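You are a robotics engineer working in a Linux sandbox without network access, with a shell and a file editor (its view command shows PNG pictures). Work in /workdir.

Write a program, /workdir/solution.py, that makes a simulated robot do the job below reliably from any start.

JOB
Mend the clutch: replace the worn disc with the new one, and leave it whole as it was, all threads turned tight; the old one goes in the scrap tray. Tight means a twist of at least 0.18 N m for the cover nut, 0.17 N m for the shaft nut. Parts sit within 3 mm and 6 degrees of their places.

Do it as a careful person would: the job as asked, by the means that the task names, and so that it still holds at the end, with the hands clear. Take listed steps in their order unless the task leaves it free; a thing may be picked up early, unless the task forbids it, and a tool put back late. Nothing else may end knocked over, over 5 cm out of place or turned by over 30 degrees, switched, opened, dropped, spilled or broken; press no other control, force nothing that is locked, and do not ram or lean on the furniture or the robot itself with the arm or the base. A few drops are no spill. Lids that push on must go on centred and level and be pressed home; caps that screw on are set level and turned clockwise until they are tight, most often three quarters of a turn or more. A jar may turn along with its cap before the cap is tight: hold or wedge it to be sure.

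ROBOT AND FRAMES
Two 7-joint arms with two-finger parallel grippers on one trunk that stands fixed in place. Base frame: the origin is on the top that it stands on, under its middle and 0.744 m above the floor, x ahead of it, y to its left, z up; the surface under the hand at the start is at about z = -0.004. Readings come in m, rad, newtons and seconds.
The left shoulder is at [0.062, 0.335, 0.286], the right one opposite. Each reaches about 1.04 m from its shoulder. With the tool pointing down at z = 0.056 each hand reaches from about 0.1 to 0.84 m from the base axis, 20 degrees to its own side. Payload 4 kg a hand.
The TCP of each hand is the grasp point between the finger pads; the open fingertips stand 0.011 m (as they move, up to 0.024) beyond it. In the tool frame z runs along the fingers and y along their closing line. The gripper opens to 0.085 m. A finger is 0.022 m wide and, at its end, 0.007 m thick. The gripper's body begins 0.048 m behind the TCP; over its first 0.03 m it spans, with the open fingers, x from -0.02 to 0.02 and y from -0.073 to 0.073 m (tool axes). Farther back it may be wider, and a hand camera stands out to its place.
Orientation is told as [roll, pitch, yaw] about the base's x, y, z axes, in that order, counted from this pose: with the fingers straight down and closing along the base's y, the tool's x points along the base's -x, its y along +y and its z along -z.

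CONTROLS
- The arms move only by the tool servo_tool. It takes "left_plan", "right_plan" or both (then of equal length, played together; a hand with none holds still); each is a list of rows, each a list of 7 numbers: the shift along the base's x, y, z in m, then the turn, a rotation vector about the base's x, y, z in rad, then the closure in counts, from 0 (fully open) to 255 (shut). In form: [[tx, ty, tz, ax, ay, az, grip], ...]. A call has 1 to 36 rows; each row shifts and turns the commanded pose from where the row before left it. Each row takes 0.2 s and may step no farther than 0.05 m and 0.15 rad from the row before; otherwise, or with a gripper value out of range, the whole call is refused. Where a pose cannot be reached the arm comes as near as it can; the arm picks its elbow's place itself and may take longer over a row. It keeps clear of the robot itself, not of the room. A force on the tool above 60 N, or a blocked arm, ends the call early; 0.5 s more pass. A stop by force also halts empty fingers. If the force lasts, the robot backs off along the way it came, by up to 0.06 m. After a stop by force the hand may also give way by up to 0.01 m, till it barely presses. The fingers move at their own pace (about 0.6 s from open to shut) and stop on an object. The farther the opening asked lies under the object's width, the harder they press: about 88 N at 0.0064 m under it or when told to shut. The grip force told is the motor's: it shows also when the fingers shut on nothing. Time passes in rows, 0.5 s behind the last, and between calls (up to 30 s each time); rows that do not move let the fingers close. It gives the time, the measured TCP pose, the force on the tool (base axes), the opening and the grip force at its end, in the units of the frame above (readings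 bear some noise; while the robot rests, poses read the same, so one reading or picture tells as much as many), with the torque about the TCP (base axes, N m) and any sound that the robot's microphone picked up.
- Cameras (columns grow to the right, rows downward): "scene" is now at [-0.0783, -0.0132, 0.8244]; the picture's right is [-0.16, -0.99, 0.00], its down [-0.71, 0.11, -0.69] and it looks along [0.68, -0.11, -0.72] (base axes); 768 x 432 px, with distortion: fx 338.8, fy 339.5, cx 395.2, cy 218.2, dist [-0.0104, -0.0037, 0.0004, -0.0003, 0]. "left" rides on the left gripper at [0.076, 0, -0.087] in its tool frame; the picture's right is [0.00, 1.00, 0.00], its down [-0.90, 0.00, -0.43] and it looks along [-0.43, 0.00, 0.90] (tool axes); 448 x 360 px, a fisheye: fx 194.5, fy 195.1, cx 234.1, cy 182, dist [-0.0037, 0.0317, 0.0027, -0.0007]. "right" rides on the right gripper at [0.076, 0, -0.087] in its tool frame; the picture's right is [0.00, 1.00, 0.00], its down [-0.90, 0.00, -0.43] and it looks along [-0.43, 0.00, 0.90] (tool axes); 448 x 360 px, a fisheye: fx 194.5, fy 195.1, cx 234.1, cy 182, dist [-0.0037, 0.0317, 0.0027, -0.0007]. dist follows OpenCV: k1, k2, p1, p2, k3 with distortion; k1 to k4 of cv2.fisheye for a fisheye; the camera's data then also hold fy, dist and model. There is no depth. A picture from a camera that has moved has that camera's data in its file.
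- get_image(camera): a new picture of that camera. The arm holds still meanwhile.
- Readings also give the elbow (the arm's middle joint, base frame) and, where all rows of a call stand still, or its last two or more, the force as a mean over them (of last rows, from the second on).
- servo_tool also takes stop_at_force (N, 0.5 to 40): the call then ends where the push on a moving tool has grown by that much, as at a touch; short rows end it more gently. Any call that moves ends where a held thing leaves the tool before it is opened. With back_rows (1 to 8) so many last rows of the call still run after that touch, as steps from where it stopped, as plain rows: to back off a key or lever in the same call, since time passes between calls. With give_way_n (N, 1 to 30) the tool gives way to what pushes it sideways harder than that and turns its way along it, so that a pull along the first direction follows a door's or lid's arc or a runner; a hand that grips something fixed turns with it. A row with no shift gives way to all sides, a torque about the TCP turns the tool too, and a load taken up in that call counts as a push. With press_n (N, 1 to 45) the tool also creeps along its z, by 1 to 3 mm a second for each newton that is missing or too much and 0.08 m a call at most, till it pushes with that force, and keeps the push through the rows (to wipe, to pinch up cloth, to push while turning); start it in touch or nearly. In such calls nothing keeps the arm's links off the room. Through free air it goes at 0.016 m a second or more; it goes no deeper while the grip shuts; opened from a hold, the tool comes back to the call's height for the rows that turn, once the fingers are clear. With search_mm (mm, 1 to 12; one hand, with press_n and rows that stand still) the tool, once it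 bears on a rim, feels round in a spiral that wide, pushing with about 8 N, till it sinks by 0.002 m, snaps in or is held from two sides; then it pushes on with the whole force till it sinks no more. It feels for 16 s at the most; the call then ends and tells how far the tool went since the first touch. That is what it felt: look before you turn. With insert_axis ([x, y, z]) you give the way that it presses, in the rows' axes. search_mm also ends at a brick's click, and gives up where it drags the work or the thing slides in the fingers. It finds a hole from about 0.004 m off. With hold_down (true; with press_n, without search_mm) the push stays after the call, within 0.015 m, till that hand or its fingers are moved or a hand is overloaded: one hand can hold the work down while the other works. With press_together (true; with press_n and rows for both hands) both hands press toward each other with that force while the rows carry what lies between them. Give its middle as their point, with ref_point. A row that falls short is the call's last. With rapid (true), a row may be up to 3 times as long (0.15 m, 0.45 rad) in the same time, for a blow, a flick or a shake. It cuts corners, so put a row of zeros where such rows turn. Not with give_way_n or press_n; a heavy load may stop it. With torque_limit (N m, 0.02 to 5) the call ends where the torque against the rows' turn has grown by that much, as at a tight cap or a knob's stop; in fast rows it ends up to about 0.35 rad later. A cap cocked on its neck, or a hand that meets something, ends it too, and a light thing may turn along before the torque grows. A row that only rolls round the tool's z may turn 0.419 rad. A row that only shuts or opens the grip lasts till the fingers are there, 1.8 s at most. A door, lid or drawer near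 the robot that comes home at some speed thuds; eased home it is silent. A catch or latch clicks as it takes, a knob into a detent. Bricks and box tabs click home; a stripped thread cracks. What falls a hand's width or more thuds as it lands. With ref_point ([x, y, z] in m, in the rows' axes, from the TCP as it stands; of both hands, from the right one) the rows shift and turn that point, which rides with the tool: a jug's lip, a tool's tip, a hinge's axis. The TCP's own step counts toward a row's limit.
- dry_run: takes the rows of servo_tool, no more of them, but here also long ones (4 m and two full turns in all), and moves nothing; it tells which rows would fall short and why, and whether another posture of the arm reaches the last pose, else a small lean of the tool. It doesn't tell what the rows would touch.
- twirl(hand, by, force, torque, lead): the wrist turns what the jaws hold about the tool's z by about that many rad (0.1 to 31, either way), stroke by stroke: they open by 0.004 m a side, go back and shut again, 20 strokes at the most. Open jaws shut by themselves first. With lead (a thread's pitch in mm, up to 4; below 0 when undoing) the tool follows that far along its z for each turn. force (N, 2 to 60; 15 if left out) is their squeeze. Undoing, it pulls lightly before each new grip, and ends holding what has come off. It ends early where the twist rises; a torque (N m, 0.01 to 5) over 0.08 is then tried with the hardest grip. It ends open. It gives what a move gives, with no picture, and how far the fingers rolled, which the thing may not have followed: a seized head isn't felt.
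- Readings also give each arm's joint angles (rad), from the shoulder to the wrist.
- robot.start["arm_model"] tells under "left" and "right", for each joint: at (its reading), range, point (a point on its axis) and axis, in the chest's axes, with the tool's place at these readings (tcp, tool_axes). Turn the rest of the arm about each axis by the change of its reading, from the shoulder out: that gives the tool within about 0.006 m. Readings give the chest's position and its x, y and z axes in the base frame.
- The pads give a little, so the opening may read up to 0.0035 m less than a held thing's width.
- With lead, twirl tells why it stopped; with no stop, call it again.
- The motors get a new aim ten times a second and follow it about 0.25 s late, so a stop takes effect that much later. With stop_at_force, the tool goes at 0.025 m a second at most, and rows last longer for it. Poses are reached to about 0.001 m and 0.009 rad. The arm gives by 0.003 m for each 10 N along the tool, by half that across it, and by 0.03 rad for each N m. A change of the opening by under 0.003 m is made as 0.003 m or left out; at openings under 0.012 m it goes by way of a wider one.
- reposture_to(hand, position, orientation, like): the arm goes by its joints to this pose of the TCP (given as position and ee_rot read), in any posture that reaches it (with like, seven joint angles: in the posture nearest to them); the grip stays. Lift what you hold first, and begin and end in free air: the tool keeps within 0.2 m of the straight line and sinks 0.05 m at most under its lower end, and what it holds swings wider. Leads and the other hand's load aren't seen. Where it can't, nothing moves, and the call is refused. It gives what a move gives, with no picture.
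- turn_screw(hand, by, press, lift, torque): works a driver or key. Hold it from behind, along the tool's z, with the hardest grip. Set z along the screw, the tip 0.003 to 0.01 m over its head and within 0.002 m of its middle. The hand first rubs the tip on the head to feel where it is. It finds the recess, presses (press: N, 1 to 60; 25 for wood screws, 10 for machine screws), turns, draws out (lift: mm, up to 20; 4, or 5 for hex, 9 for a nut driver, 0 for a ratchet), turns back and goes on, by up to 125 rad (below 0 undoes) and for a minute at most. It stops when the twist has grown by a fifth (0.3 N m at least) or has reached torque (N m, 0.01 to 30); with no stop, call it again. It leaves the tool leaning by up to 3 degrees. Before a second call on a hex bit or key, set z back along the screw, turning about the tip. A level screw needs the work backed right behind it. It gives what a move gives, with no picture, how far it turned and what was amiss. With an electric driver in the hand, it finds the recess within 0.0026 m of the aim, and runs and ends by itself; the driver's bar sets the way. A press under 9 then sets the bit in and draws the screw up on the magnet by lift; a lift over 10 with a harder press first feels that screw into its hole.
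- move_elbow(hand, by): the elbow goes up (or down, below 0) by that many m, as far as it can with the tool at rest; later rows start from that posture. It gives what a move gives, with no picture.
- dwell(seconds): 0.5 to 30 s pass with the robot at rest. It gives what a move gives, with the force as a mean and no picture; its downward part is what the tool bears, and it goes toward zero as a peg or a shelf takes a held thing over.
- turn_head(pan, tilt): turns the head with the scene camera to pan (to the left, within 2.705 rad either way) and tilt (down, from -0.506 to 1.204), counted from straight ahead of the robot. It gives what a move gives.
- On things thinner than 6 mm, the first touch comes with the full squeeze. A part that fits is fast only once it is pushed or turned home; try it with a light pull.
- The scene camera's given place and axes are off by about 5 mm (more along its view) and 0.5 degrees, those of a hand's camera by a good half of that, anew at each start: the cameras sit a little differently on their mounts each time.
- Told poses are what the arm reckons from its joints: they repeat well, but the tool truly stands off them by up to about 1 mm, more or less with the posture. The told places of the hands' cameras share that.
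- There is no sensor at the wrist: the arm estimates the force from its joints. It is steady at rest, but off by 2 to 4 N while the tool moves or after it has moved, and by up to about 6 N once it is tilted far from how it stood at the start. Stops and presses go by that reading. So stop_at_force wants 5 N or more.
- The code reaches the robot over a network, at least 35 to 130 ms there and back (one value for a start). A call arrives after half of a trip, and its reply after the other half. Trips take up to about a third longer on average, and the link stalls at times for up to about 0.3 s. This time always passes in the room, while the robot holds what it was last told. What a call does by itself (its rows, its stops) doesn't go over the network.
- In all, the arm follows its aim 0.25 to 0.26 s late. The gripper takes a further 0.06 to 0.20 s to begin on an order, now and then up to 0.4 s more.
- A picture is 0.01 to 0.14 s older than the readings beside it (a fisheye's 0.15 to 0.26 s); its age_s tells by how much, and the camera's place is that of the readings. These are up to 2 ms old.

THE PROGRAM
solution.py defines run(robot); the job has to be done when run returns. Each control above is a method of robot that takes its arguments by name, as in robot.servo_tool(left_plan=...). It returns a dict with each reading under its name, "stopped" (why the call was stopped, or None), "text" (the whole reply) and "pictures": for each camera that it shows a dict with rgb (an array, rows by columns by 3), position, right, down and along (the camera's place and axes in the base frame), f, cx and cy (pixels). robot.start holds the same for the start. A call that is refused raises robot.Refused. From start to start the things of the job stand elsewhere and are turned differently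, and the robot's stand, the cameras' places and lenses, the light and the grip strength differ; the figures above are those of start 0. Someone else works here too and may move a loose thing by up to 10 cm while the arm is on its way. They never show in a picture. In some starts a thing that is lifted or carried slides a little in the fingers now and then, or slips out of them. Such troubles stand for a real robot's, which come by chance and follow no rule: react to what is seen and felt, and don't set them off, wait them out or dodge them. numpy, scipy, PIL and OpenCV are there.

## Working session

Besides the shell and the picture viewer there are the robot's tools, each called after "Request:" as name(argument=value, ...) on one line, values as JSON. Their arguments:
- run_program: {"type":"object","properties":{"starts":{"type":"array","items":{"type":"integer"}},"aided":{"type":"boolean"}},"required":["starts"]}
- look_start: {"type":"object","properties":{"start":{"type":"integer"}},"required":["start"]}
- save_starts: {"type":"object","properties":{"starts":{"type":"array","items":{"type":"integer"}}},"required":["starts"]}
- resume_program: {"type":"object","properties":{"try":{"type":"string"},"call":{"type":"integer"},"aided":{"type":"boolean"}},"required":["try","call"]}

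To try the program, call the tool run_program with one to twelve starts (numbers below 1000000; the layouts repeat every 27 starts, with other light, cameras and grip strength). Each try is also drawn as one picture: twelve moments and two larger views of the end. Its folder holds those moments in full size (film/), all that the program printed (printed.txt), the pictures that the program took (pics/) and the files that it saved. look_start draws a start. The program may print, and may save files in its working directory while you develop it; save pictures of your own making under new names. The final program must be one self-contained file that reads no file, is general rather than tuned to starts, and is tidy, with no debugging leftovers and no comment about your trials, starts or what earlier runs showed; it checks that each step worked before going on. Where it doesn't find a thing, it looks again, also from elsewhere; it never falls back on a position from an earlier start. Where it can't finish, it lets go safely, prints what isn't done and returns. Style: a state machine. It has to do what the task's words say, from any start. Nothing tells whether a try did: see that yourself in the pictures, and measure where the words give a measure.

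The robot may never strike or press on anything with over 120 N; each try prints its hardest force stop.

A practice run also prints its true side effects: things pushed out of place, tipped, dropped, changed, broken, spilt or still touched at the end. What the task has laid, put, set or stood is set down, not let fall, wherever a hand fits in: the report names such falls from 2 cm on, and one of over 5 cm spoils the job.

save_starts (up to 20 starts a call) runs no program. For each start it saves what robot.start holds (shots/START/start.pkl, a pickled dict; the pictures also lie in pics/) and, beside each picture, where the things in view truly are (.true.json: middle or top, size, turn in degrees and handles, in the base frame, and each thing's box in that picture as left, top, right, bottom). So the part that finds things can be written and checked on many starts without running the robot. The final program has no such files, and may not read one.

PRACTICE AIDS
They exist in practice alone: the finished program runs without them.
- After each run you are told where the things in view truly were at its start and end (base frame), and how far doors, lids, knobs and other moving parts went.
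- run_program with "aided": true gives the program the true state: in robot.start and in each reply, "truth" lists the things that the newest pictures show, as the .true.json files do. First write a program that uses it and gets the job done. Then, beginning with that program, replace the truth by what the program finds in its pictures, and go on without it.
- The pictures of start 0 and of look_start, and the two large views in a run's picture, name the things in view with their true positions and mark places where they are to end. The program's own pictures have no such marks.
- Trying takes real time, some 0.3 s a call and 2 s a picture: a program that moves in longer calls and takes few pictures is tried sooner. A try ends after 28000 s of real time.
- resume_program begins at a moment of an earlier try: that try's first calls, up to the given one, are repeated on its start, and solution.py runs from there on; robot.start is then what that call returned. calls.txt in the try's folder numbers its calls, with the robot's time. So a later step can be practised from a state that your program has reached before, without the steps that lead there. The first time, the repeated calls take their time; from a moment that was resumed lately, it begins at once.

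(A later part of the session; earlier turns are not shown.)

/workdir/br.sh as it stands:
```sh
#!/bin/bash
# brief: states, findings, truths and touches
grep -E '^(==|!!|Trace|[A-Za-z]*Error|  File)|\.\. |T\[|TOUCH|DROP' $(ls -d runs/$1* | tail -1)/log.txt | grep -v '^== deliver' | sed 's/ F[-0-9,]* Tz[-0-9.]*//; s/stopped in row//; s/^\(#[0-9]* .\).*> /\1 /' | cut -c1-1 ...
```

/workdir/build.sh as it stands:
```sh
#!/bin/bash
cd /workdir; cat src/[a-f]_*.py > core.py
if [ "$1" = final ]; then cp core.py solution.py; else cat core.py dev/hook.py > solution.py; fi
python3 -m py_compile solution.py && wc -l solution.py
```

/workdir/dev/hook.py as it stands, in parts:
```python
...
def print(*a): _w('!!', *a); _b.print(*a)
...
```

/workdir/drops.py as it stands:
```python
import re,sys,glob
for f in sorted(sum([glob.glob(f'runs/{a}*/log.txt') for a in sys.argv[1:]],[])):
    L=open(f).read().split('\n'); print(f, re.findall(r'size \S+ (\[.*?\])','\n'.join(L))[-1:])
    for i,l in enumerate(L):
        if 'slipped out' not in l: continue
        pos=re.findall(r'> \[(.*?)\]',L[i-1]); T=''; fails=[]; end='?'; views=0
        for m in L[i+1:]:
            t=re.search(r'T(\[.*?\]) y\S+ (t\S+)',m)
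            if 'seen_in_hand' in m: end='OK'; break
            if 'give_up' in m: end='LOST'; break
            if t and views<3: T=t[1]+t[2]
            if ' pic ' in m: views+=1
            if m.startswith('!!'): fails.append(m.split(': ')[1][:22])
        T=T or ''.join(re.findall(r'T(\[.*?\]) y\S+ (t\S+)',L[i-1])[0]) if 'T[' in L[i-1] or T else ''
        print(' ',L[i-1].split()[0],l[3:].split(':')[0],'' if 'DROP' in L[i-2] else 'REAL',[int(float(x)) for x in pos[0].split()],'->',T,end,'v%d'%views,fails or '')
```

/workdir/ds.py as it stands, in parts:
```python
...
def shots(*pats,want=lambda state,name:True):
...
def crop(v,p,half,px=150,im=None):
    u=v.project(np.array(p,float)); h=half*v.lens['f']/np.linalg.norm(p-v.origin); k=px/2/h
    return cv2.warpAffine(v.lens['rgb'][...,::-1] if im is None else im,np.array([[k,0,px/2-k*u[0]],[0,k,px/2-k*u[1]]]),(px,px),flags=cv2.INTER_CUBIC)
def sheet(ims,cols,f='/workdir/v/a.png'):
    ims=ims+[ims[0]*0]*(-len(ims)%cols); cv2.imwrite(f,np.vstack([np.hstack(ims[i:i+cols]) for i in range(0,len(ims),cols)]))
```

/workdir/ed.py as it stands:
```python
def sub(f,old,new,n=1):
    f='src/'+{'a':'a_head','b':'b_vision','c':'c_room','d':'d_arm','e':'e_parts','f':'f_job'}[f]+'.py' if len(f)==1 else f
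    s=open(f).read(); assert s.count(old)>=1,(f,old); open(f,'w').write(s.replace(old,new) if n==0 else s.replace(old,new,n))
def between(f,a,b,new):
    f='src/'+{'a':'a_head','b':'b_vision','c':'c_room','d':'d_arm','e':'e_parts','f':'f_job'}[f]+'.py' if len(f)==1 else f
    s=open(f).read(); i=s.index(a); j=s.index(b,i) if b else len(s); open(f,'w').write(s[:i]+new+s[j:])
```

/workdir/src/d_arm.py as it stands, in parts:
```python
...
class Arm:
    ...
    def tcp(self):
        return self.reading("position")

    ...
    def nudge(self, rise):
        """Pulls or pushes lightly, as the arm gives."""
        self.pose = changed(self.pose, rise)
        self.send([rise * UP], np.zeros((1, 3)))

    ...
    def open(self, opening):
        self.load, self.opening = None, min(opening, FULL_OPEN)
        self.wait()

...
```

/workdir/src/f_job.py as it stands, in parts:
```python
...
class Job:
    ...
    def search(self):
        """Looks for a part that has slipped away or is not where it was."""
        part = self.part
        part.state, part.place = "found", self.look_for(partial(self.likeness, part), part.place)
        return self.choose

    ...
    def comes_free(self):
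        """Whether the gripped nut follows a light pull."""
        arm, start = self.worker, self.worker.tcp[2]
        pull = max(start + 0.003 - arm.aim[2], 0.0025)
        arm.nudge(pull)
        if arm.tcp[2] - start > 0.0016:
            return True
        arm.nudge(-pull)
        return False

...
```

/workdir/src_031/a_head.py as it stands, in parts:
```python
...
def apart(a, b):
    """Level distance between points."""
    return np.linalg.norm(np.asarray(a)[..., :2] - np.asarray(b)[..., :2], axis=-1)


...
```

Request:
run_program(starts=[109,112,114,115,116,119,125,126,129,130], aided=true)

```text
start 109: the program ran to its end; ended at 617 s after 425 calls; force stops 0; side effects: none; picture: runs/032_start109/film.png
truly, at the start (base frame, m): clutch cover middle [0.703, -0.328, 0.06], turned 95.0 degrees; belt pulley middle [0.703, -0.328, 0.103], turned 95.0 degrees; cover nut middle [0.71, -0.402, 0.053], turned 95.0 degrees; cover nut middle [0.696, -0.254, 0.055], turned -33.0 degrees; shaft nut middle [0.703, -0.328, 0.12], turned 95.0 degrees; leaflet middle [0.527, 0.027, 0.131], turned -85.0 degrees; button fly sample middle [0.247, -0.599, 0.013], turned -85.0 degrees; zip sample middle [0.253, -0.659, 0.014], turned -85.0 degrees; sample rest middle [0.254, -0.678, 0.001], turned -85.0 degrees; pocket sample middle [0.214, -0.741, 0.013], turned -85.0 degrees; waistband patch middle [0.315, -0.731, 0.013], turned -85.0 degrees; felt washer middle [0.287, 0.065, 0.012], turned -85.0 degrees; felt washer middle [0.281, 0.129, 0.012], turned -85.0 degrees; beehive spring middle [0.273, -0.448, 0.01], turned -85.0 degrees; seat bush middle [0.21, -0.454, 0.006], turned -85.0 degrees; tension nut middle [0.336, -0.442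, 0.009], turned -85.0 degrees
truly, at the end (base frame, m): clutch cover middle [0.703, -0.328, 0.06], turned 95.0 degrees; belt pulley middle [0.703, -0.328, 0.103], turned 95.0 degrees; cover nut middle [0.71, -0.402, 0.053], turned 98.0 degrees; cover nut middle [0.696, -0.254, 0.055], turned -33.0 degrees; shaft nut middle [0.756, -0.396, 0.007], turned -92.0 degrees; scrap tray top [0.827, -0.071, -0.004], turned 144.0 degrees; leaflet middle [0.28, 0.927, 0.131], turned -85.0 degrees; leaflet middle [0.492, -0.861, 0.131], turned -85.0 degrees; waistband patch middle [0.315, -0.731, 0.013], turned -85.0 degrees; pocket sample middle [0.214, -0.741, 0.013], turned -85.0 degrees; zip sample middle [0.253, -0.659, 0.014], turned -85.0 degrees; trims board middle [0.279, -0.952, 0.01], turned -85.0 degrees; sample rest middle [0.254, -0.678, 0.001], turned -85.0 degrees
park shaft nut: it slipped out of the fingers
pick_up shaft nut: the fingers did not find it
pick_up shaft nut: the fingers did not find it
pick_up shaft nut: the fingers did not find it
pick_up shaft nut: the fingers did not find it
pick_up shaft nut: the fingers did not find it
pick_up shaft nut: it is not where it was
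pick_up shaft nut: it is not where it was
pick_up shaft nut: it is not where it was
Not done: the shaft nut is not fitted; the worn disc is not scrapped; the new disc is not fitted

start 112: the program ran to its end; ended at 1922 s after 1074 calls; force stops 0; side effects: none; picture: runs/032_start112/film.png
truly, at the start (base frame, m): clutch cover middle [0.674, -0.267, 0.068], turned 91.0 degrees; belt pulley middle [0.674, -0.267, 0.112], turned 91.0 degrees; cover nut middle [0.676, -0.343, 0.063], turned -169.0 degrees; cover nut middle [0.672, -0.192, 0.061], turned 91.0 degrees; shaft nut middle [0.674, -0.267, 0.128], turned 91.0 degrees; scrap tray top [0.857, -0.044, 0.004], turned 126.0 degrees; leaflet middle [0.463, -0.343, 0.133], turned 91.0 degrees; leaflet middle [0.523, 0.099, 0.133], turned -89.0 degrees; tension nut middle [0.292, -0.292, 0.015], turned -89.0 degrees; tension nut middle [0.291, -0.235, 0.015], turned -89.0 degrees; tension nut middle [0.294, -0.35, 0.015], turned -89.0 degrees; beehive spring middle [0.235, -0.294, 0.016], turned -89.0 degrees; beehive spring middle [0.233, -0.236, 0.016], turned -89.0 degrees; beehive spring middle [0.236, -0.351, 0.016], turned -89.0 degrees; spring board middle [0.235, -0.294, 0.004], turned -89.0 degrees; seat bush middle [0.178, -0.295, 0.012], turned -89.0 degrees
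truly, at the end (base frame, m): clutch cover middle [0.675, -0.268, 0.068], turned 92.0 degrees; belt pulley middle [0.674, -0.267, 0.112], turned 75.0 degrees; cover nut middle [0.676, -0.343, 0.061], turned -125.0 degrees; cover nut middle [0.672, -0.192, 0.061], turned 142.0 degrees; shaft nut middle [0.674, -0.267, 0.128], turned 9.0 degrees; worn disc middle [0.855, -0.043, 0.014], turned 85.0 degrees; scrap tray top [0.857, -0.044, 0.004], turned 126.0 degrees; leaflet middle [0.427, -0.784, 0.133], turned -89.0 degrees; leaflet middle [0.339, 1.014, 0.133], turned -89.0 degrees; trims board middle [0.208, -0.86, 0.019], turned -89.0 degrees; leaflet middle [0.384, 0.575, 0.133], turned 91.0 degrees; waistband patch middle [0.256, -0.651, 0.018], turned -89.0 degrees; pocket sample middle [0.161, -0.653, 0.018], turned -89.0 degrees
park spring: it slipped out of the fingers
take_off worn disc: it slipped out of the fingers
fit cover nut: it slipped out of the fingers
stand_up cover nut: the fingers did not find it
fit pulley: it slipped out of the fingers
The new disc is in, the nuts are tight and the worn disc lies in the scrap tray.

start 114: the program ran to its end; ended at 1221 s after 678 calls; force stops 0; side effects: none; picture: runs/032_start114/film.png
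truly, at the start (base frame, m): new disc middle [0.868, -0.058, 0.005], turned 128.0 degrees; clutch cover middle [0.677, -0.23, 0.062], turned 90.0 degrees; belt pulley middle [0.677, -0.23, 0.105], turned 90.0 degrees; cover nut middle [0.677, -0.304, 0.056], turned -80.0 degrees; cover nut middle [0.677, -0.156, 0.056], turned 97.0 degrees; shaft nut middle [0.677, -0.23, 0.122], turned 157.0 degrees; leaflet middle [0.463, -0.3, 0.133], turned 90.0 degrees; leaflet middle [0.536, 0.14, 0.133], turned -90.0 degrees; tension nut middle [0.298, -0.245, 0.011], turned -90.0 degrees; tension nut middle [0.298, -0.184, 0.011], turned -90.0 degrees; tension nut middle [0.298, -0.306, 0.011], turned -90.0 degrees; beehive spring middle [0.237, -0.245, 0.013], turned -90.0 degrees; beehive spring middle [0.237, -0.184, 0.013], turned -90.0 degrees; beehive spring middle [0.237, -0.307, 0.013], turned -90.0 degrees; felt washer middle [0.293, 0.209, 0.012], turned -90.0 degrees; spring board middle [0.237, -0.245, -0.001], turned -90.0 degrees
truly, at the end (base frame, m): new disc middle [0.868, -0.058, 0.005], turned 128.0 degrees; clutch cover middle [0.721, -0.42, 0.018], turned 83.0 degrees; spacer collar middle [0.84, -0.381, 0.0], turned 77.0 degrees; belt pulley middle [0.84, -0.301, 0.003], turned 68.0 degrees; cover nut middle [0.72, -0.56, 0.004], turned -4.0 degrees; shaft nut middle [0.64, -0.52, 0.002], turned -79.0 degrees; worn disc middle [0.677, -0.23, 0.038], turned 90.0 degrees; scrap tray top [0.849, 0.277, -0.001], turned 70.0 degrees; leaflet middle [0.416, -0.74, 0.133], turned -90.0 degrees; leaflet middle [0.408, 0.62, 0.133], turned 90.0 degrees; leaflet middle [0.375, 1.06, 0.133], turned -90.0 degrees; trims board middle [0.195, -0.81, 0.013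], turned -90.0 degrees
park spring: it slipped out of the fingers
pick_up spring: the fingers did not find it
pick_up spring: the fingers did not find it
pick_up spring: the fingers did not find it
pick_up spring: the fingers did not find it
search spring: it is nowhere to be seen
search spring: it is nowhere to be seen
search spring: it is nowhere to be seen
search spring: it is nowhere to be seen
Not done: the spring is not fitted; the worn disc is not scrapped; the new disc is not fitted; the cover is not fitted; the cover nut is not fitted; the cover nut is not fitted; the spacer is not fitted; the pulley is not fitted; the shaft nut is not fitted

start 115: the program ran to its end; ended at 2239 s after 1437 calls; force stops 0; side effects: none; picture: runs/032_start115/film.png
truly, at the start (base frame, m): new disc middle [0.059, -0.202, 0.009], turned 127.0 degrees; clutch cover middle [0.303, 0.179, 0.071], turned -96.0 degrees; belt pulley middle [0.303, 0.179, 0.117], turned -96.0 degrees; cover nut middle [0.311, 0.259, 0.065], turned -84.0 degrees; cover nut middle [0.294, 0.1, 0.064], turned -96.0 degrees; shaft nut middle [0.303, 0.179, 0.135], turned -96.0 degrees; scrap tray top [0.201, -0.021, 0.002], turned -80.0 degrees; leaflet middle [0.522, 0.227, 0.137], turned -96.0 degrees; square mast middle [0.351, 0.657, 0.114], turned -96.0 degrees; leaflet middle [0.406, -0.203, 0.137], turned 84.0 degrees; leaflet middle [0.614, 0.66, 0.137], turned 84.0 degrees; mast block middle [0.351, 0.657, 0.013], turned -96.0 degrees; overlock cone middle [0.236, 0.618, 0.049], turned -96.0 degrees; scrap tray middle [0.201, -0.021, 0.009], turned -80.0 degrees
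truly, at the end (base frame, m): clutch cover middle [0.303, 0.179, 0.071], turned -96.0 degrees; belt pulley middle [0.303, 0.179, 0.117], turned -96.0 degrees; cover nut middle [0.311, 0.259, 0.064], turned -143.0 degrees; cover nut middle [0.294, 0.1, 0.064], turned -138.0 degrees; shaft nut middle [0.303, 0.179, 0.135], turned -10.0 degrees; worn disc middle [0.202, -0.019, 0.013], turned -87.0 degrees; scrap tray top [0.201, -0.021, 0.002], turned -80.0 degrees; square mast middle [0.351, 0.657, 0.114], turned -96.0 degrees; overlock cone middle [0.156, 0.717, 0.049], turned -96.0 degrees; leaflet middle [0.484, -0.693, 0.137], turned -96.0 degrees; cone adapter middle [0.168, 0.836, 0.02], turned -96.0 degrees; overlock cone middle [0.236, 0.618, 0.049], turned -96.0 degrees; thread guide arm middle [0.244, 0.919, 0.009], turned -96.0 degrees; thread stand base middle [0.377, 0.905, 0.042], turned -96.0 degrees; overlock cone middle [0.147, 0.627, 0.049], turned -96.0 degrees; mast block middle [0.351, 0.657, 0.013], turned -96.0 degrees
fit spacer: it slipped out of the fingers
The new disc is in, the nuts are tight and the worn disc lies in the scrap tray.

start 116: the program ran to its end; ended at 1682 s after 970 calls; force stops 0; side effects: none; picture: runs/032_start116/film.png
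truly, at the start (base frame, m): new disc middle [0.842, -0.157, 0.006], turned -106.0 degrees; clutch cover middle [0.656, -0.318, 0.064], turned 83.0 degrees; belt pulley middle [0.656, -0.318, 0.106], turned 83.0 degrees; cover nut middle [0.647, -0.391, 0.057], turned -31.0 degrees; cover nut middle [0.665, -0.244, 0.058], turned 118.0 degrees; shaft nut middle [0.656, -0.318, 0.124], turned 95.0 degrees; leaflet middle [0.56, 0.066, 0.127], turned -97.0 degrees; leaflet middle [0.433, -0.361, 0.127], turned 79.0 degrees; tension nut middle [0.277, -0.287, 0.014], turned -97.0 degrees; tension nut middle [0.27, -0.347, 0.014], turned -97.0 degrees; tension nut middle [0.285, -0.227, 0.014], turned -97.0 degrees; eyelet bar middle [0.327, -0.036, 0.005], turned -97.0 degrees; felt washer middle [0.331, 0.16, 0.015], turned -97.0 degrees; beehive spring middle [0.217, -0.28, 0.015], turned -97.0 degrees; beehive spring middle [0.21, -0.34, 0.015], turned -97.0 degrees; beehive spring middle [0.225, -0.22, 0.015], turned -97.0 degrees
truly, at the end (base frame, m): new disc middle [0.656, -0.318, 0.04], turned -102.0 degrees; clutch cover middle [0.656, -0.318, 0.064], turned 83.0 degrees; belt pulley middle [0.656, -0.318, 0.106], turned 107.0 degrees; cover nut middle [0.647, -0.391, 0.057], turned 114.0 degrees; cover nut middle [0.665, -0.244, 0.057], turned 141.0 degrees; shaft nut middle [0.656, -0.318, 0.122], turned -70.0 degrees; worn disc middle [0.852, 0.15, 0.011], turned 132.0 degrees; scrap tray top [0.857, 0.148, 0.001], turned -104.0 degrees; leaflet middle [0.335, -0.793, 0.127], turned -97.0 degrees; square mast middle [0.598, -0.794, 0.115], turned 83.0 degrees; leaflet middle [0.512, 0.999, 0.127], turned -97.0 degrees
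park pulley: it slipped out of the fingers
pick_up pulley: it is not where it was
take_off worn disc: it slipped out of the fingers
fit spacer: it slipped out of the fingers
pick_up spacer: it is not where it was
pick_up spacer: it is not where it was
The new disc is in, the nuts are tight and the worn disc lies in the scrap tray.

start 119: the program ran to its end; ended at 1898 s after 1053 calls; force stops 0; side effects: none; picture: runs/032_start119/film.png
truly, at the start (base frame, m): new disc middle [0.886, 0.226, 0.005], turned 40.0 degrees; clutch cover middle [0.682, -0.25, 0.063], turned 88.0 degrees; belt pulley middle [0.682, -0.25, 0.106], turned 88.0 degrees; cover nut middle [0.679, -0.324, 0.057], turned -110.0 degrees; cover nut middle [0.684, -0.175, 0.056], turned 88.0 degrees; shaft nut middle [0.682, -0.25, 0.122], turned 88.0 degrees; leaflet middle [0.479, -0.336, 0.12], turned 85.0 degrees; leaflet middle [0.553, 0.125, 0.12], turned -92.0 degrees; tension nut middle [0.297, -0.251, 0.011], turned -92.0 degrees; tension nut middle [0.299, -0.195, 0.011], turned -92.0 degrees; felt washer middle [0.313, 0.203, 0.013], turned -92.0 degrees; tension nut middle [0.295, -0.307, 0.011], turned -92.0 degrees; eyelet bar middle [0.33, 0.003, 0.004], turned -92.0 degrees; tension disc middle [0.257, 0.205, 0.012], turned -92.0 degrees; felt washer middle [0.315, 0.258, 0.013], turned -92.0 degrees; beehive spring middle [0.241, -0.249, 0.013], turned -92.0 degrees
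truly, at the end (base frame, m): new disc middle [0.682, -0.249, 0.039], turned -5.0 degrees; clutch cover middle [0.682, -0.25, 0.063], turned 88.0 degrees; belt pulley middle [0.682, -0.25, 0.106], turned 87.0 degrees; cover nut middle [0.679, -0.324, 0.056], turned 9.0 degrees; cover nut middle [0.684, -0.175, 0.056], turned 166.0 degrees; shaft nut middle [0.682, -0.25, 0.122], turned -36.0 degrees; worn disc middle [0.811, 0.016, 0.009], turned 105.0 degrees; scrap tray top [0.809, 0.015, -0.001], turned 100.0 degrees; leaflet middle [0.403, -0.75, 0.12], turned -92.0 degrees; trims board middle [0.18, -0.813, 0.014], turned -92.0 degrees; leaflet middle [0.425, 1.05, 0.12], turned -92.0 degrees; leaflet middle [0.443, 0.609, 0.12], turned 88.0 degrees
park spring: it slipped out of the fingers
fit spacer: it slipped out of the fingers
pick_up spacer: it slipped out of the fingers
The new disc is in, the nuts are tight and the worn disc lies in the scrap tray.

start 125: the program ran to its end; ended at 958 s after 597 calls; force stops 0; side effects: none; picture: runs/032_start125/film.png
truly, at the start (base frame, m): new disc middle [0.735, 0.154, 0.0], turned -81.0 degrees; clutch cover middle [0.703, -0.29, 0.058], turned 96.0 degrees; belt pulley middle [0.703, -0.29, 0.1], turned 96.0 degrees; cover nut middle [0.71, -0.363, 0.052], turned -132.0 degrees; cover nut middle [0.696, -0.216, 0.051], turned 96.0 degrees; shaft nut middle [0.703, -0.29, 0.116], turned 96.0 degrees; scrap tray top [0.745, -0.051, -0.005], turned -105.0 degrees; leaflet middle [0.521, -0.381, 0.114], turned 94.0 degrees; leaflet middle [0.526, 0.065, 0.114], turned -84.0 degrees; tension nut middle [0.333, -0.402, 0.007], turned -84.0 degrees; tension nut middle [0.327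, -0.342, 0.007], turned -84.0 degrees; tension nut middle [0.321, -0.282, 0.007], turned -84.0 degrees; felt washer middle [0.282, 0.105, 0.009], turned -84.0 degrees; beehive spring middle [0.273, -0.408, 0.007], turned -84.0 degrees; felt washer middle [0.276, 0.165, 0.009], turned -84.0 degrees; beehive spring middle [0.267, -0.348, 0.007], turned -84.0 degrees
truly, at the end (base frame, m): clutch spring middle [0.702, -0.289, 0.052], turned 91.0 degrees; clutch cover middle [0.889, -0.34, 0.013], turned 31.0 degrees; spacer collar middle [0.861, -0.28, -0.004], turned 95.0 degrees; belt pulley middle [0.928, -0.421, -0.002], turned 24.0 degrees; cover nut middle [0.68, -0.16, 0.0], turned 85.0 degrees; shaft nut middle [0.7, -0.6, -0.002], turned 176.0 degrees; worn disc middle [0.703, -0.289, 0.034], turned 96.0 degrees; scrap tray top [0.745, -0.051, -0.005], turned -105.0 degrees; leaflet middle [0.275, 0.964, 0.114], turned -84.0 degrees; leaflet middle [0.494, -0.823, 0.114], turned -84.0 degrees; pocket sample middle [0.216, -0.714, 0.01], turned -84.0 degrees; waistband patch middle [0.318, -0.704, 0.01], turned -84.0 degrees; trims board middle [0.281, -0.915, 0.011], turned -84.0 degrees
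park cover: it slipped out of the fingers
pick_up cover: the fingers did not find it
pick_up cover: the fingers did not find it
pick_up cover: the fingers did not find it
pick_up cover: the fingers did not find it
pick_up cover: the fingers did not find it
pick_up cover: the fingers did not find it
pick_up cover: the fingers did not find it
pick_up cover: the fingers did not find it
Not done: the cover is not fitted; the worn disc is not scrapped; the new disc is not fitted; the cover nut is not fitted; the cover nut is not fitted; the spacer is not fitted; the pulley is not fitted; the shaft nut is not fitted

start 126: the program ran to its end; ended at 775 s after 462 calls; force stops 0; side effects: none; picture: runs/032_start126/film.png
truly, at the start (base frame, m): new disc middle [0.8, 0.158, 0.011], turned 167.0 degrees; clutch cover middle [0.681, -0.308, 0.072], turned 95.0 degrees; belt pulley middle [0.681, -0.308, 0.117], turned 95.0 degrees; cover nut middle [0.688, -0.387, 0.065], turned 117.0 degrees; cover nut middle [0.675, -0.23, 0.065], turned -61.0 degrees; shaft nut middle [0.681, -0.308, 0.134], turned 95.0 degrees; leaflet middle [0.455, -0.408, 0.129], turned 96.0 degrees; leaflet middle [0.509, 0.048, 0.129], turned -85.0 degrees; tension nut middle [0.3, -0.356, 0.016], turned -85.0 degrees; tension nut middle [0.295, -0.3, 0.016], turned -85.0 degrees; tension nut middle [0.305, -0.412, 0.016], turned -85.0 degrees; beehive spring middle [0.244, -0.361, 0.018], turned -85.0 degrees; beehive spring middle [0.239, -0.305, 0.018], turned -85.0 degrees; beehive spring middle [0.249, -0.417, 0.018], turned -85.0 degrees; spring board middle [0.244, -0.361, 0.004], turned -85.0 degrees; felt washer middle [0.267, 0.092, 0.019], turned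 -85.0 degrees
truly, at the end (base frame, m): new disc middle [0.8, 0.158, 0.011], turned 167.0 degrees; clutch cover middle [0.681, -0.308, 0.072], turned 95.0 degrees; belt pulley middle [0.682, -0.308, 0.117], turned 95.0 degrees; cover nut middle [0.688, -0.387, 0.065], turned 117.0 degrees; cover nut middle [0.675, -0.23, 0.065], turned -61.0 degrees; shaft nut middle [0.694, -0.379, 0.083], turned -88.0 degrees; scrap tray top [0.753, -0.113, 0.004], turned -23.0 degrees; leaflet middle [0.272, 0.952, 0.129], turned -85.0 degrees; leaflet middle [0.464, -0.839, 0.129], turned -85.0 degrees; waistband patch middle [0.285, -0.709, 0.019], turned -85.0 degrees; pocket sample middle [0.191, -0.717, 0.019], turned -85.0 degrees; trims board middle [0.25, -0.927, 0.018], turned -85.0 degrees; zip sample middle [0.227, -0.634, 0.021], turned -85.0 degrees
take_off shaft nut: it does not come off
park shaft nut: it slipped out of the fingers
pick_up shaft nut: it is not where it was
pick_up shaft nut: it is not where it was
pick_up shaft nut: it is not where it was
pick_up shaft nut: it is not where it was
pick_up shaft nut: it is not where it was
pick_up shaft nut: it is not where it was
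pick_up shaft nut: it is not where it was
Not done: the shaft nut is not fitted; the worn disc is not scrapped; the new disc is not fitted

start 129: the program ran to its end; ended at 1271 s after 853 calls; force stops 0; side effects: none; picture: runs/032_start129/film.png
truly, at the start (base frame, m): new disc middle [0.194, 0.151, 0.009], turned 49.0 degrees; clutch cover middle [0.313, 0.399, 0.067], turned -94.0 degrees; belt pulley middle [0.313, 0.399, 0.11], turned -94.0 degrees; cover nut middle [0.318, 0.473, 0.06], turned -94.0 degrees; cover nut middle [0.308, 0.324, 0.06], turned -94.0 degrees; shaft nut middle [0.313, 0.399, 0.126], turned -94.0 degrees; scrap tray top [0.162, -0.076, 0.003], turned -31.0 degrees; leaflet middle [0.428, 0.02, 0.135], turned 86.0 degrees; leaflet middle [0.531, 0.454, 0.135], turned -94.0 degrees; scrap tray middle [0.162, -0.076, 0.01], turned -31.0 degrees
truly, at the end (base frame, m): new disc middle [0.194, 0.151, 0.009], turned 49.0 degrees; clutch cover middle [0.313, 0.399, 0.067], turned -94.0 degrees; spacer collar middle [0.16, 0.721, 0.005], turned 84.0 degrees; belt pulley middle [0.381, 0.761, 0.007], turned 20.0 degrees; cover nut middle [0.194, -0.28, 0.009], turned 15.0 degrees; scrap tray top [0.171, -0.056, 0.003], turned -23.0 degrees; overlock cone middle [0.233, 0.835, 0.046], turned -94.0 degrees; overlock cone middle [0.239, 0.925, 0.046], turned -94.0 degrees; overlock cone middle [0.143, 0.842, 0.046], turned -94.0 degrees; overlock cone middle [0.149, 0.931, 0.046], turned -94.0 degrees; leaflet middle [0.524, -0.909, 0.135], turned 86.0 degrees
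park shaft nut: it slipped out of the fingers
park spacer: it slipped out of the fingers
park cover nut: it slipped out of the fingers
park cover nut: it slipped out of the fingers
take_off cover nut: the fingers did not find it
pick_up cover nut: it is out of reach
pick_up cover nut: it is out of reach
pick_up cover nut: it is out of reach
pick_up cover nut: it is out of reach
park cover nut: it touches down too early
park cover nut: the left arm could not go on
park cover nut: the left arm could not go on
Not done: the cover nut is not fitted; the worn disc is not scrapped; the new disc is not fitted; the cover nut is not fitted; the spacer is not fitted; the pulley is not fitted; the shaft nut is not fitted

start 130: the program ran to its end; ended at 2110 s after 1267 calls; force stops 0; side effects: clutch pulley on the floor; picture: runs/032_start130/film.png
truly, at the start (base frame, m): new disc middle [0.735, -0.096, 0.007], turned 81.0 degrees; clutch cover middle [0.665, -0.284, 0.067], turned 90.0 degrees; belt pulley middle [0.665, -0.284, 0.112], turned 90.0 degrees; cover nut middle [0.664, -0.362, 0.06], turned 90.0 degrees; cover nut middle [0.665, -0.206, 0.062], turned -92.0 degrees; shaft nut middle [0.665, -0.284, 0.13], turned 90.0 degrees; leaflet middle [0.526, 0.087, 0.123], turned -90.0 degrees; leaflet middle [0.462, -0.358, 0.123], turned 95.0 degrees; tension nut middle [0.283, -0.296, 0.013], turned -90.0 degrees; tension nut middle [0.284, -0.238, 0.013], turned -90.0 degrees; tension nut middle [0.283, -0.355, 0.013], turned -90.0 degrees; beehive spring middle [0.225, -0.296, 0.015], turned -90.0 degrees; beehive spring middle [0.225, -0.237, 0.015], turned -90.0 degrees; beehive spring middle [0.224, -0.355, 0.015], turned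 -90.0 degrees; felt washer middle [0.29, 0.152, 0.016], turned -90.0 degrees; spring board middle [0.225, -0.296, 0.001], turned -90.0 degrees
truly, at the end (base frame, m): clutch cover middle [0.665, -0.284, 0.067], turned 90.0 degrees; spacer collar middle [0.665, -0.284, 0.098], turned 109.0 degrees; belt pulley middle [2.192, 2.605, -0.735], turned -155.0 degrees; cover nut middle [0.664, -0.362, 0.06], turned 46.0 degrees; cover nut middle [0.665, -0.206, 0.06], turned -63.0 degrees; shaft nut middle [0.641, -0.6, 0.004], turned -5.0 degrees; worn disc middle [0.809, 0.067, 0.011], turned 98.0 degrees; scrap tray top [0.79, 0.081, 0.0], turned 97.0 degrees; leaflet middle [0.4, -0.792, 0.123], turned -90.0 degrees; leaflet middle [0.373, 1.008, 0.123], turned -90.0 degrees; trims board middle [0.178, -0.861, 0.016], turned -90.0 degrees; waistband patch middle [0.234, -0.653, 0.014], turned -90.0 degrees; leaflet middle [0.403, 0.568, 0.123], turned 90.0 degrees
park cover nut: it slipped out of the fingers
take_off cover: it slipped out of the fingers
take_off spring: it slipped out of the fingers
fit new disc: it slipped out of the fingers
fit spring: it slipped out of the fingers
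park spring: it slipped out of the fingers
fit spacer: it slipped out of the fingers
fit pulley: it slipped out of the fingers
take_off pulley: the fingers did not find it
pick_up pulley: the fingers did not find it
pick_up pulley: the fingers did not find it
pick_up pulley: the fingers did not find it
pick_up pulley: the fingers did not find it
pick_up pulley: the fingers did not find it
pick_up pulley: the fingers did not find it
pick_up pulley: the fingers did not find it
Not done: the pulley is not fitted; the shaft nut is not fitted
```

```bash
cd /workdir && python3 drops.py 032 | cut -c1-190
```

```text
runs/032_start109/log.txt ['[703.2 -328.4 -7.8]']
  #135 park shaft nut  [706, -597, 184] -> [756 -396 0]t0 LOST v54 ['the fingers did not fi', 'the fingers did not fi', 'the fingers did not fi', 'the fingers did not fi', 'the fingers did n
runs/032_start112/log.txt ['[674.3 -266.9 -0.6]']
  #357 park spring  [891, -379, 220] -> [841 -364 -1]t0 OK v9 
  #417 take_off worn disc  [667, -270, 137] -> [674 -267 33]t0 OK v1 
  #532 fit cover nut  [658, -599, 149] -> [658 -571 -1]t90 OK v10 ['the fingers did not fi']
  #930 fit pulley  [704, -258, 198] -> [774 -238 -1]t0 OK v6 
runs/032_start114/log.txt ['[677.3 -230.2 -5.9]']
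  #351 park spring  [872, -200, 213] -> [747 -59 -10]t90 LOST v57 ['the fingers did not fi', 'the fingers did not fi', 'the fingers did not fi', 'the fingers did not fi', 'it is nowhere to b
runs/032_start115/log.txt ['[303.1 179.2 -2.0]']
  #1210 fit spacer  [124, 139, 221] -> [122 146 -2]t0 OK v5 
runs/032_start116/log.txt ['[657.0 -318.2 -2.5]']
  #142 park pulley  [800, -319, 213] -> [805 -392 -4]t0 OK v7 ['it is not where it was']
  #373 take_off worn disc  [649, -320, 163] -> [656 -317 30]t0 OK v1 
  #701 fit spacer  [720, -347, 195] -> [772 -404 -6]t90 OK v26 ['it is not where it was', 'it is not where it was']
runs/032_start119/log.txt ['[682.0 -249.2 -4.9]']
  #370 park spring  [773, -209, 214] -> [805 -200 -5]t0 OK v7 
  #837 fit spacer REAL [835, -213, 183] -> [842 -221 -5]t0 OK v5 
  #865 pick_up spacer REAL [837, -221, 41] -> [842 -222 -5]t0 OK v4 
runs/032_start125/log.txt ['[703.0 -289.5 -10.3]']
  #331 park cover  [731, -400, 214] -> [887 -341 -10]t180 LOST v45 ['the fingers did not fi', 'the fingers did not fi', 'the fingers did not fi', 'the fingers did not fi', 'the fingers did n
runs/032_start126/log.txt ['[679.9 -307.8 -0.8]']
  #201 park shaft nut  [699, -441, 225] -> [694 -379 75]t0 LOST v56 ['it is not where it was', 'it is not where it was', 'it is not where it was', 'it is not where it was', 'it is not where 
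runs/032_start129/log.txt ['[312.6 398.8 -1.1]']
  #201 park shaft nut  [222, 562, 216] -> [277 625 -1]t180 OK v7 
  #279 park spacer  [226, 666, 217] ->  OK v4 
  #444 park cover nut  [120, 680, 180] ->  OK v7 
  #632 park cover nut  [307, 324, 218] -> [308 324 50]t0 LOST v35 ['the fingers did not fi', 'it is out of reach', 'it is out of reach', 'it is out of reach', 'it is out of reach', 'it touch
runs/032_start130/log.txt ['[664.6 -284.3 -4.1]']
  #242 park cover nut  [716, -404, 204] -> [664 -362 50]t0 OK v5 
  #356 take_off cover  [664, -284, 171] -> [665 -284 43]t0 OK v1 
  #385 take_off spring  [657, -287, 171] -> [665 -284 53]t0 OK v1 
  #443 fit new disc  [700, -205, 207] -> [721 -150 -4]t0 OK v4 
  #516 fit spring  [656, -287, 166] -> [665 -284 53]t0 OK v1 
  #529 park spring  [657, -287, 222] -> [664 -285 53]t0 OK v1 
  #886 fit spacer REAL [835, -319, 199] ->  OK v4 
  #954 fit pulley  [661, -284, 198] -> [2192 2605 -744]t180 LOST v53 ['the fingers did not fi', 'the fingers did not fi', 'the fingers did not fi', 'the fingers did not fi', 'the fingers did
```

```bash
cd /workdir
grep -m1 -A130 '== take_off shaft nut' runs/032_start126/log.txt | grep -E 'r[0-9]|z[2-9]|!!|==' | grep -v 'r-' | sed 's/\[6[0-9.]* -3[0-9.]* /[/; s/T\[681 -308/T[/' | cut -c1-90 | head -44
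```

```text
== take_off shaft nut t=126 call 77
#84 r [0.6 0.0 0.6] r1.57 > [152.5] F1,0,-0 Tz0.08 w42.0 g0
#87 r z0.6 r2.90 > [153.9] F2,4,2 Tz0.06 w31.1 g81 T[ 127] y-99 t0
#88 r z3.8 > [153.9] F3,4,-1 Tz0.06 w31.1 g81
#94 r z1.2 r5.80 > [154.6] F1,-0,3 Tz0.03 w31.1 g80 T[ 128] y-126 t0
#95 r z3.7 > [154.6] F3,0,-4 Tz0.08 w31.1 g79
#101 r z1.2 r5.80 > [154.5] F-0,-1,3 Tz-0.10 w31.1 g82 T[ 129] y-155 t0
#102 r z2.9 > [154.5] F1,-1,-1 Tz-0.03 w31.1 g82
#108 r z1.2 r5.80 > [156.3] F3,2,3 Tz0.17 w31.1 g82 T[ 130] y178 t0
#109 r z3.8 > [156.3] F3,2,0 Tz0.06 w30.8 g83
#115 r z1.2 r5.80 > [156.1] F1,-1,3 Tz0.02 w31.1 g78 T[ 131] y151 t0
#116 r z2.5 > [156.1] F2,-1,-1 Tz0.06 w31.1 g78
#122 r z1.2 r5.80 > [157.8] F-1,-1,4 Tz-0.07 w31.1 g82 T[ 132] y123 t0
#123 r z2.8 > [157.8] F1,-1,-4 Tz-0.01 w31.1 g83
#129 r z1.2 r5.80 > [158.4] F-1,-1,4 Tz0.08 w31.1 g75 T[ 134] y96 t0
#130 r z2.7 > [158.4] F1,-1,-1 Tz0.12 w31.1 g76 T[ 134] y95 t0
#136 r z1.2 r5.80 > [160.0] F0,-2,4 Tz0.13 w30.8 g82 T[ 135] y68 t0
#137 r z2.8 > [160.0] F2,-2,-4 Tz0.19 w30.8 g83 T[ 135] y67 t0
#143 r z1.2 r5.80 > [160.0] F-0,-2,4 Tz0.00 w31.1 g82 T[ 135] y40 t0
#144 r z2.5 > [160.1] F2,-2,-0 Tz0.02 w31.1 g83
#150 r z1.2 r5.80 > [160.9] F0,-2,3 Tz0.10 w31.1 g83 T[ 135] y11 t1
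#151 r z2.5 > [161.9] F1,-2,-1 Tz0.04 w31.1 g83 T[ 136] y11 t1
#157 r z1.2 r5.80 > [161.7] F3,-2,1 Tz0.14 w31.1 g83 T[ 135] y-16 t0
#158 r z2.5 > [162.8] F4,-2,-1 Tz0.08 w31.1 g83 T[ 136] y-16 t0
#164 r z1.2 r5.80 > [162.8] F3,-2,2 Tz0.05 w30.8 g81 T[ 135] y-45 t0
#165 r z2.5 > [164.2] F4,-2,-0 Tz0.00 w30.8 g81 T[ 136] y-45 t0
#171 r z1.2 r5.80 > [164.3] F0,-2,2 Tz0.17 w31.1 g83 T[ 135] y-72 t0
#172 r z2.5 > [165.0] F4,-1,-1 Tz0.13 w31.1 g83 T[ 136] y-72 t0
!! take_off shaft nut: it does not come off
== recover shaft nut t=372 call 176
== take_off shaft nut t=373 call 178
#181 r z24.9 > [205.1] F0,-1,-1 Tz-0.02 w40.3 g0
#182 r r2.90 > [204.5] F2,-2,0 Tz0.23 w40.3 g0
#185 r z3.3 > [184.4] F1,-1,0 Tz0.02 w40.3 g0
#191 r r1.57 > [166.3] F0,-2,1 Tz0.04 w41.7 g0
#194 r z0.6 r2.90 > [167.2] F1,-1,0 Tz0.19 w31.1 g80 T[ 135] y94 t0
#195 r z3.0 > [169.7] F1,-2,-1 Tz0.18 w31.1 g81 T[ 138] y93 t0
#198 r z4.8 stop_a=25> [174.8] F0,-1,-2 Tz0.00 w31.1 g80 T[ 143] y93 t0
```

```bash
cd /workdir && python3 - <<'EOF'
import glob,re,numpy as np,collections
H=collections.defaultdict(list)
for f in sorted(glob.glob('runs/03[12]_*/log.txt')+glob.glob('runs/023_*/log.txt')):
    for b in open(f).read().split('== ')[1:]:
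        if not re.match('(take_off|fit) \w+ nut',b): continue
        L=[l for l in b.split('\n') if l.startswith('#') and '> [' in l]; r=[]
        for a,c in zip(L,L[1:]):
            m=re.match(r'#\d+ . z([2-6]\.\d) > \[\S+ \S+ (\S+)\]',c)
            if m and re.search(r' r-?\d',a) and not re.search(' g0',c): r.append(round(float(m[2])-float(re.search(r'> \[\S+ \S+ (\S+)\]',a)[1]),1))
        H[b[:3]]+=r
        if any(.25<x<=1.6 for x in r) or len(r)>16: print(f[5:-8],b[:18],r)
for k,v in H.items(): print(k,sorted(collections.Counter(v).items()))
EOF
```

```text
023_start33 take_off cover nut [0.0, 0.0, 0.0, 0.0, 0.0, 0.3, 2.2]
023_start35 take_off shaft nut [0.0, 0.0, 0.0, 0.0, 0.7, 2.2]
023_start36 take_off shaft nut [-0.1, 0.0, 0.0, 0.0, -0.1, 0.4, 2.2]
023_start45 take_off shaft nut [0.0, 0.0, 0.0, 0.0, 0.0, 0.0, 0.0, 0.0, 1.2, 1.6, 1.8]
023_start48 take_off cover nut [0.0, 0.0, 0.0, 0.0, 0.0, 0.0, 0.0, 0.1, 0.0, 0.0, 0.0, 0.0, 0.0, 0.0, 0.0, 0.0, 0.1, 2.6]
023_start49 take_off cover nut [0.0, 0.0, 0.0, 0.0, 1.6]
023_start50 take_off shaft nut [0.0, 0.0, 0.0, 0.0, 0.0, 0.0, 0.0, 1.4, 2.1]
023_start52 take_off shaft nut [0.0, 0.0, 0.0, 0.0, 0.0, 1.3, 2.0]
031_start81 take_off shaft nut [0.0, 0.1, 0.0, 0.0, 0.0, 0.0, 0.5, 2.4]
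031_start82 take_off shaft nut [0.0, 0.0, 0.0, 0.0, 0.0, 0.4, 2.2]
031_start83 take_off shaft nut [0.0, 0.0, 0.0, 0.0, 0.1, 0.0, 1.6, 2.1]
031_start83 take_off cover nut [0.0, 0.1, 0.0, 0.0, 0.4, 1.9]
031_start86 take_off cover nut [0.0, 0.0, 0.0, 0.0, 0.1, 1.3, 2.3]
031_start88 take_off shaft nut [0.0, 0.0, 0.1, 0.0, 0.0, 0.0, 0.0, 1.0, 2.3]
031_start88 take_off cover nut [0.0, 0.0, 0.0, 0.0, 0.0, 0.0, 0.0, 0.0, 0.0, 0.0, 0.0, 0.0, 0.0, 0.0, 0.0, 0.0, 0.0, 0.1, 0.0, 0.0, 0.0, 0.1, 0.0, 0.0, 0.0, 0.0, 0.0, 0.0, 0.0, 0.0, 2.3]
031_start93 take_off cover nut [-0.1, 0.0, 0.0, 0.1, -0.1, 0.0, 0.4, 1.5, 1.6]
031_start94 take_off cover nut [0.0, 0.0, 0.0, 0.0, 0.0, 0.0, 0.0, 0.4, 2.4]
031_start94 take_off cover nut [0.0, 0.0, 0.0, 0.0, 0.0, 0.0, 0.0, 0.5, 2.1]
031_start96 take_off shaft nut [0.0, 0.0, 0.0, 0.1, 0.0, 0.0, 0.4, 1.9]
031_start96 take_off cover nut [0.0, 0.0, 0.1, 0.0, 0.0, 0.0, 1.4, 1.4, 1.9]
032_start109 take_off shaft nut [0.0, 0.0, 0.1, 0.0, 0.0, 0.5, 2.0]
032_start112 take_off shaft nut [0.0, 0.0, 0.0, 0.0, 0.0, 0.0, 0.5, 1.9]
032_start112 take_off cover nut [0.0, 0.0, 0.0, 0.0, 0.0, 0.3, 1.9]
032_start114 take_off cover nut [0.0, 0.0, 0.0, 0.0, 0.0, 1.5, 1.8]
032_start114 take_off cover nut [0.0, 0.0, 0.0, 0.0, 0.0, 0.6, 2.0]
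032_start115 take_off cover nut [0.0, 0.0, 0.0, 0.0, 0.0, 0.0, 0.0, 0.0, 0.0, 0.0, 0.0, 0.0, 0.0, 0.0, 0.0, 0.0, 0.0, 0.0, 0.0, 0.0, 0.0, 0.1, 0.0, 0.0, 0.0, 0.0, 0.0, 0.1, 0.1, 0.0, 2.2]
032_start115 fit cover nut t=11 [0.3]
032_start119 take_off shaft nut [0.0, 0.0, 0.0, 0.0, 0.0, 0.0, 0.0, 0.3, 2.5]
032_start125 take_off cover nut [0.0, 0.0, 0.0, 0.0, 0.0, 0.0, 1.4, 3.2]
032_start126 take_off shaft nut [0.0, 0.0, 0.0, 0.0, 0.0, 0.0, 0.0, 0.0, 0.1, 1.0, 1.1, 1.4, 0.7]
032_start129 take_off cover nut [0.0, 0.0, 0.0, 0.0, 0.0, 0.0, 0.0, 0.1, 0.0, 0.0, 0.0, 0.0, 0.0, 0.1, 0.1, 0.0, 0.0, 2.7]
032_start130 take_off shaft nut [0.0, 0.0, 0.0, 0.0, 0.0, 0.0, 1.3, 2.3]
032_start130 take_off cover nut [0.0, 0.0, 0.0, 0.1, 0.4, 2.0]
tak [(-0.1, 7), (0.0, 580), (0.1, 56), (0.2, 6), (0.3, 3), (0.4, 7), (0.5, 4), (0.6, 1), (0.7, 2), (1.0, 2), (1.1, 1), (1.2, 1), (1.3, 3), (1.4, 5), (1.5, 2), (1.6, 4), (1.7, 6), (1.8, 8), (1.9, 11), (2.0, 15), (2.1, 13), (2.2, 14), (2.3, 7), (2.4, 3), (2.5, 2), (2.6, 1), (2.7, 1), (2.8, 1), (2.9, 1), (3.2, 1), (3.5, 1)]
fit [(0.0, 60), (0.1, 10), (0.3, 1)]<stdin>:5: SyntaxWarning: invalid escape sequence '\w'
```

```bash
cd /workdir && python3 - <<'EOF'
exec(open('ed.py').read())
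sub('f','''        """Whether the gripped nut follows a light pull."""''','''        """Whether the gripped nut follows a light pull. If it only stirs, the pull goes a little farther."""''')
sub('f','''        arm.nudge(pull)
''','''        arm.nudge(pull)
        if 0.00025 < arm.tcp[2] - start < 0.002:
            arm.nudge(0.002)
            pull += 0.002
''')
EOF
./br.sh 032_start109 1 400 | sed -n '/slipped/,$p' | cut -c1-100 | head -36; cat ds.py
```

```text
!! park shaft nut: it slipped out of the fingers
== recover shaft nut t=255 call 136
== search shaft nut t=259 call 139
== pick_up shaft nut t=280 call 160
  .. match_rings [758.1 -395.7 -7.8] 0.88
  .. inspect [753.9 -394.4 -7.8] edge 0.54
#168 r [755.2 -397.2 48.7] w46.4 g1  3: TOUCH
!! pick_up shaft nut: the fingers did not find it
== recover shaft nut t=294 call 171
== search shaft nut t=298 call 174
== pick_up shaft nut t=321 call 195
  .. match_rings [758.9 -396.4 -7.8] 0.86
  .. inspect [754.1 -394.4 -7.8] edge 0.54
#203 r [756.4 -395.2 47.7] w38.4 g0  3: TOUCH
!! pick_up shaft nut: the fingers did not find it
== recover shaft nut t=334 call 206
== search shaft nut t=338 call 209
== pick_up shaft nut t=364 call 230
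  .. match_rings [759.1 -396.4 -7.8] 0.86
  .. inspect [754.0 -394.4 -7.8] edge 0.54
#238 r [757.0 -394.9 47.5] w38.4 g0  3: TOUCH
!! pick_up shaft nut: the fingers did not find it
== recover shaft nut t=378 call 241
== search shaft nut t=382 call 244
== pick_up shaft nut t=406 call 265
  .. match_rings [759.0 -399.4 -7.8] 0.90
  .. inspect [755.6 -397.7 -7.8] edge 0.60
#273 r [756.2 -402.1 46.5] w39.2 g0  3: TOUCH
!! pick_up shaft nut: the fingers did not find it
== recover shaft nut t=422 call 276
== search shaft nut t=425 call 279
== pick_up shaft nut t=458 call 304
  .. match_rings [758.6 -396.7 -7.8] 0.86
  .. inspect [754.3 -394.2 -7.8] edge 0.55
#312 r [755.3 -395.1 49.0] w38.8 g0  3: TOUCH
!! pick_up shaft nut: the fingers did not find it
"""views with truth from recorded runs"""
import pickle,glob,re,sys,os
exec(open('/workdir/core.py').read())
NAMES={'pulley':'belt pulley','spacer':'spacer collar','cover':'clutch cover','spring':'clutch spring'}
def shots(*pats,want=lambda state,name:True):
    for f in sorted(sum([glob.glob(f'/workdir/runs/{a}/rec.pkl' if '_' in a else f'/workdir/runs/{a}_*/rec.pkl') for a in pats],[])):
        st,rec=pickle.load(open(f,'rb')); log=open(f[:-7]+'log.txt').read()
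        states=[(int(m[3]),m[1],m[2]) for m in re.finditer(r'^== (\w+) (.*) t=\d+ call (\d+)',log,re.M)]
        sizes=re.findall(r'size ([\d.]+) \[(.*?)\] \[(.*?)\]',log)
        green={}; pend=[]; last=st; worker=None; n0=0
        if sizes: size=float(sizes[-1][0]); axis,err=(np.array(x.split(),float)/1000 for x in sizes[-1][1:])
        elif os.path.exists(f[:-7]+'states.pkl') and states:
            SS=pickle.load(open(f[:-7]+'states.pkl','rb')); n0=states[0][0]
            if n0 not in SS: continue
            d,arms,_,_,_,w,_,_=pickle.loads(SS[n0]); size,axis,green,worker,err=d['size'],d['axis'],d['green'],arms[w]['side'],arms[w]['camera_error']
        else: continue
        for i,(n,k,o) in enumerate(rec,n0):
            if n!='get_image': last=o; continue
            c=k['camera']; _,S,name=[s for s in states if s[0]<=i][-1]
            if S=='measure': worker=c
            if S!='survey' and not want(S,name): continue
            p=dict(o['pictures'][c]); p['rgb']=cv2.imdecode(p['rgb'],1); v=View(p); v.cam=c
            if c!='scene':
                v.tcp=np.array(last[c+'_position']); v.opening=last[c+'_opening']; v.mount(Rotation.from_euler('xyz',last[c+'_ee_rot']).as_matrix()@DOWN,err if c==worker else np.zeros(6)); v.hide_fingers(v.tcp,v.opening)
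            v.run=f.split('/')[-2]; v.call=i+1; v.state=S; v.name=name; v.size=size; v.axis=axis; v.truth=[t for t in o.get('truth',[]) if 'centre' in t]
            if S=='survey': pend.append(v); continue
            if not green:
                green={c:bench_tone([w for w in pend if w.cam==c]) for c in('scene','left','right')}
                for w in pend:
                    if want('survey',''): w.name_colours(green[w.cam]); yield w
            v.green=green[c]; v.name_colours(green[c]); yield v
def true_of(v,name=None):
    ts=[t for t in v.truth if t['name']==NAMES.get(name or v.name,name or v.name)]
    return min(ts,key=lambda t:apart(t['centre'],v.tcp)) if ts else None
def crop(v,p,half,px=150,im=None):
    u=v.project(np.array(p,float)); h=half*v.lens['f']/np.linalg.norm(p-v.origin); k=px/2/h
    return cv2.warpAffine(v.lens['rgb'][...,::-1] if im is None else im,np.array([[k,0,px/2-k*u[0]],[0,k,px/2-k*u[1]]]),(px,px),flags=cv2.INTER_CUBIC)
def sheet(ims,cols,f='/workdir/v/a.png'):
    ims=ims+[ims[0]*0]*(-len(ims)%cols); cv2.imwrite(f,np.vstack([np.hstack(ims[i:i+cols]) for i in range(0,len(ims),cols)]))
```

```bash
cd /workdir && ./build.sh >/dev/null && python3 - <<'EOF'
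exec(open('ds.py').read())
ims=[]
for run,name,after,p in [('109','shaft nut',135,(.756,-.396,0.005)),('114','spring',351,(.747,-.059,0)),('125','cover',331,(.887,-.341,.02)),('126','shaft nut',201,(.694,-.379,.08)),('129','cover nut',632,None)]:
    vs=[v for v in shots('032_start'+run,want=lambda s,n:s in('pick_up','search') and n==name) if v.call>after]
    if p is None:
        ts=[t for v in vs[:9] for t in v.truth if t['name']==name]; print([(t['centre'],t.get('tilt')) for t in ts][:5]); p=[t['centre'] for t in ts if t['centre'][1]<.5][0]
    p=np.array(p); a=min([v for v in vs if v.state=='search'][:8],key=lambda v:apart(v.origin,p)); b=min([v for v in vs if v.state=='pick_up'],key=lambda v:apart(v.origin,p))
    ims+=[crop(a,p,.11,220),crop(b,p,.09,220)]
sheet(ims[::2]+ims[1::2],5)
EOF
```

```text
[]Traceback (most recent call last):
  File "<stdin>", line 6, in <module>
IndexError: list index out of range
```

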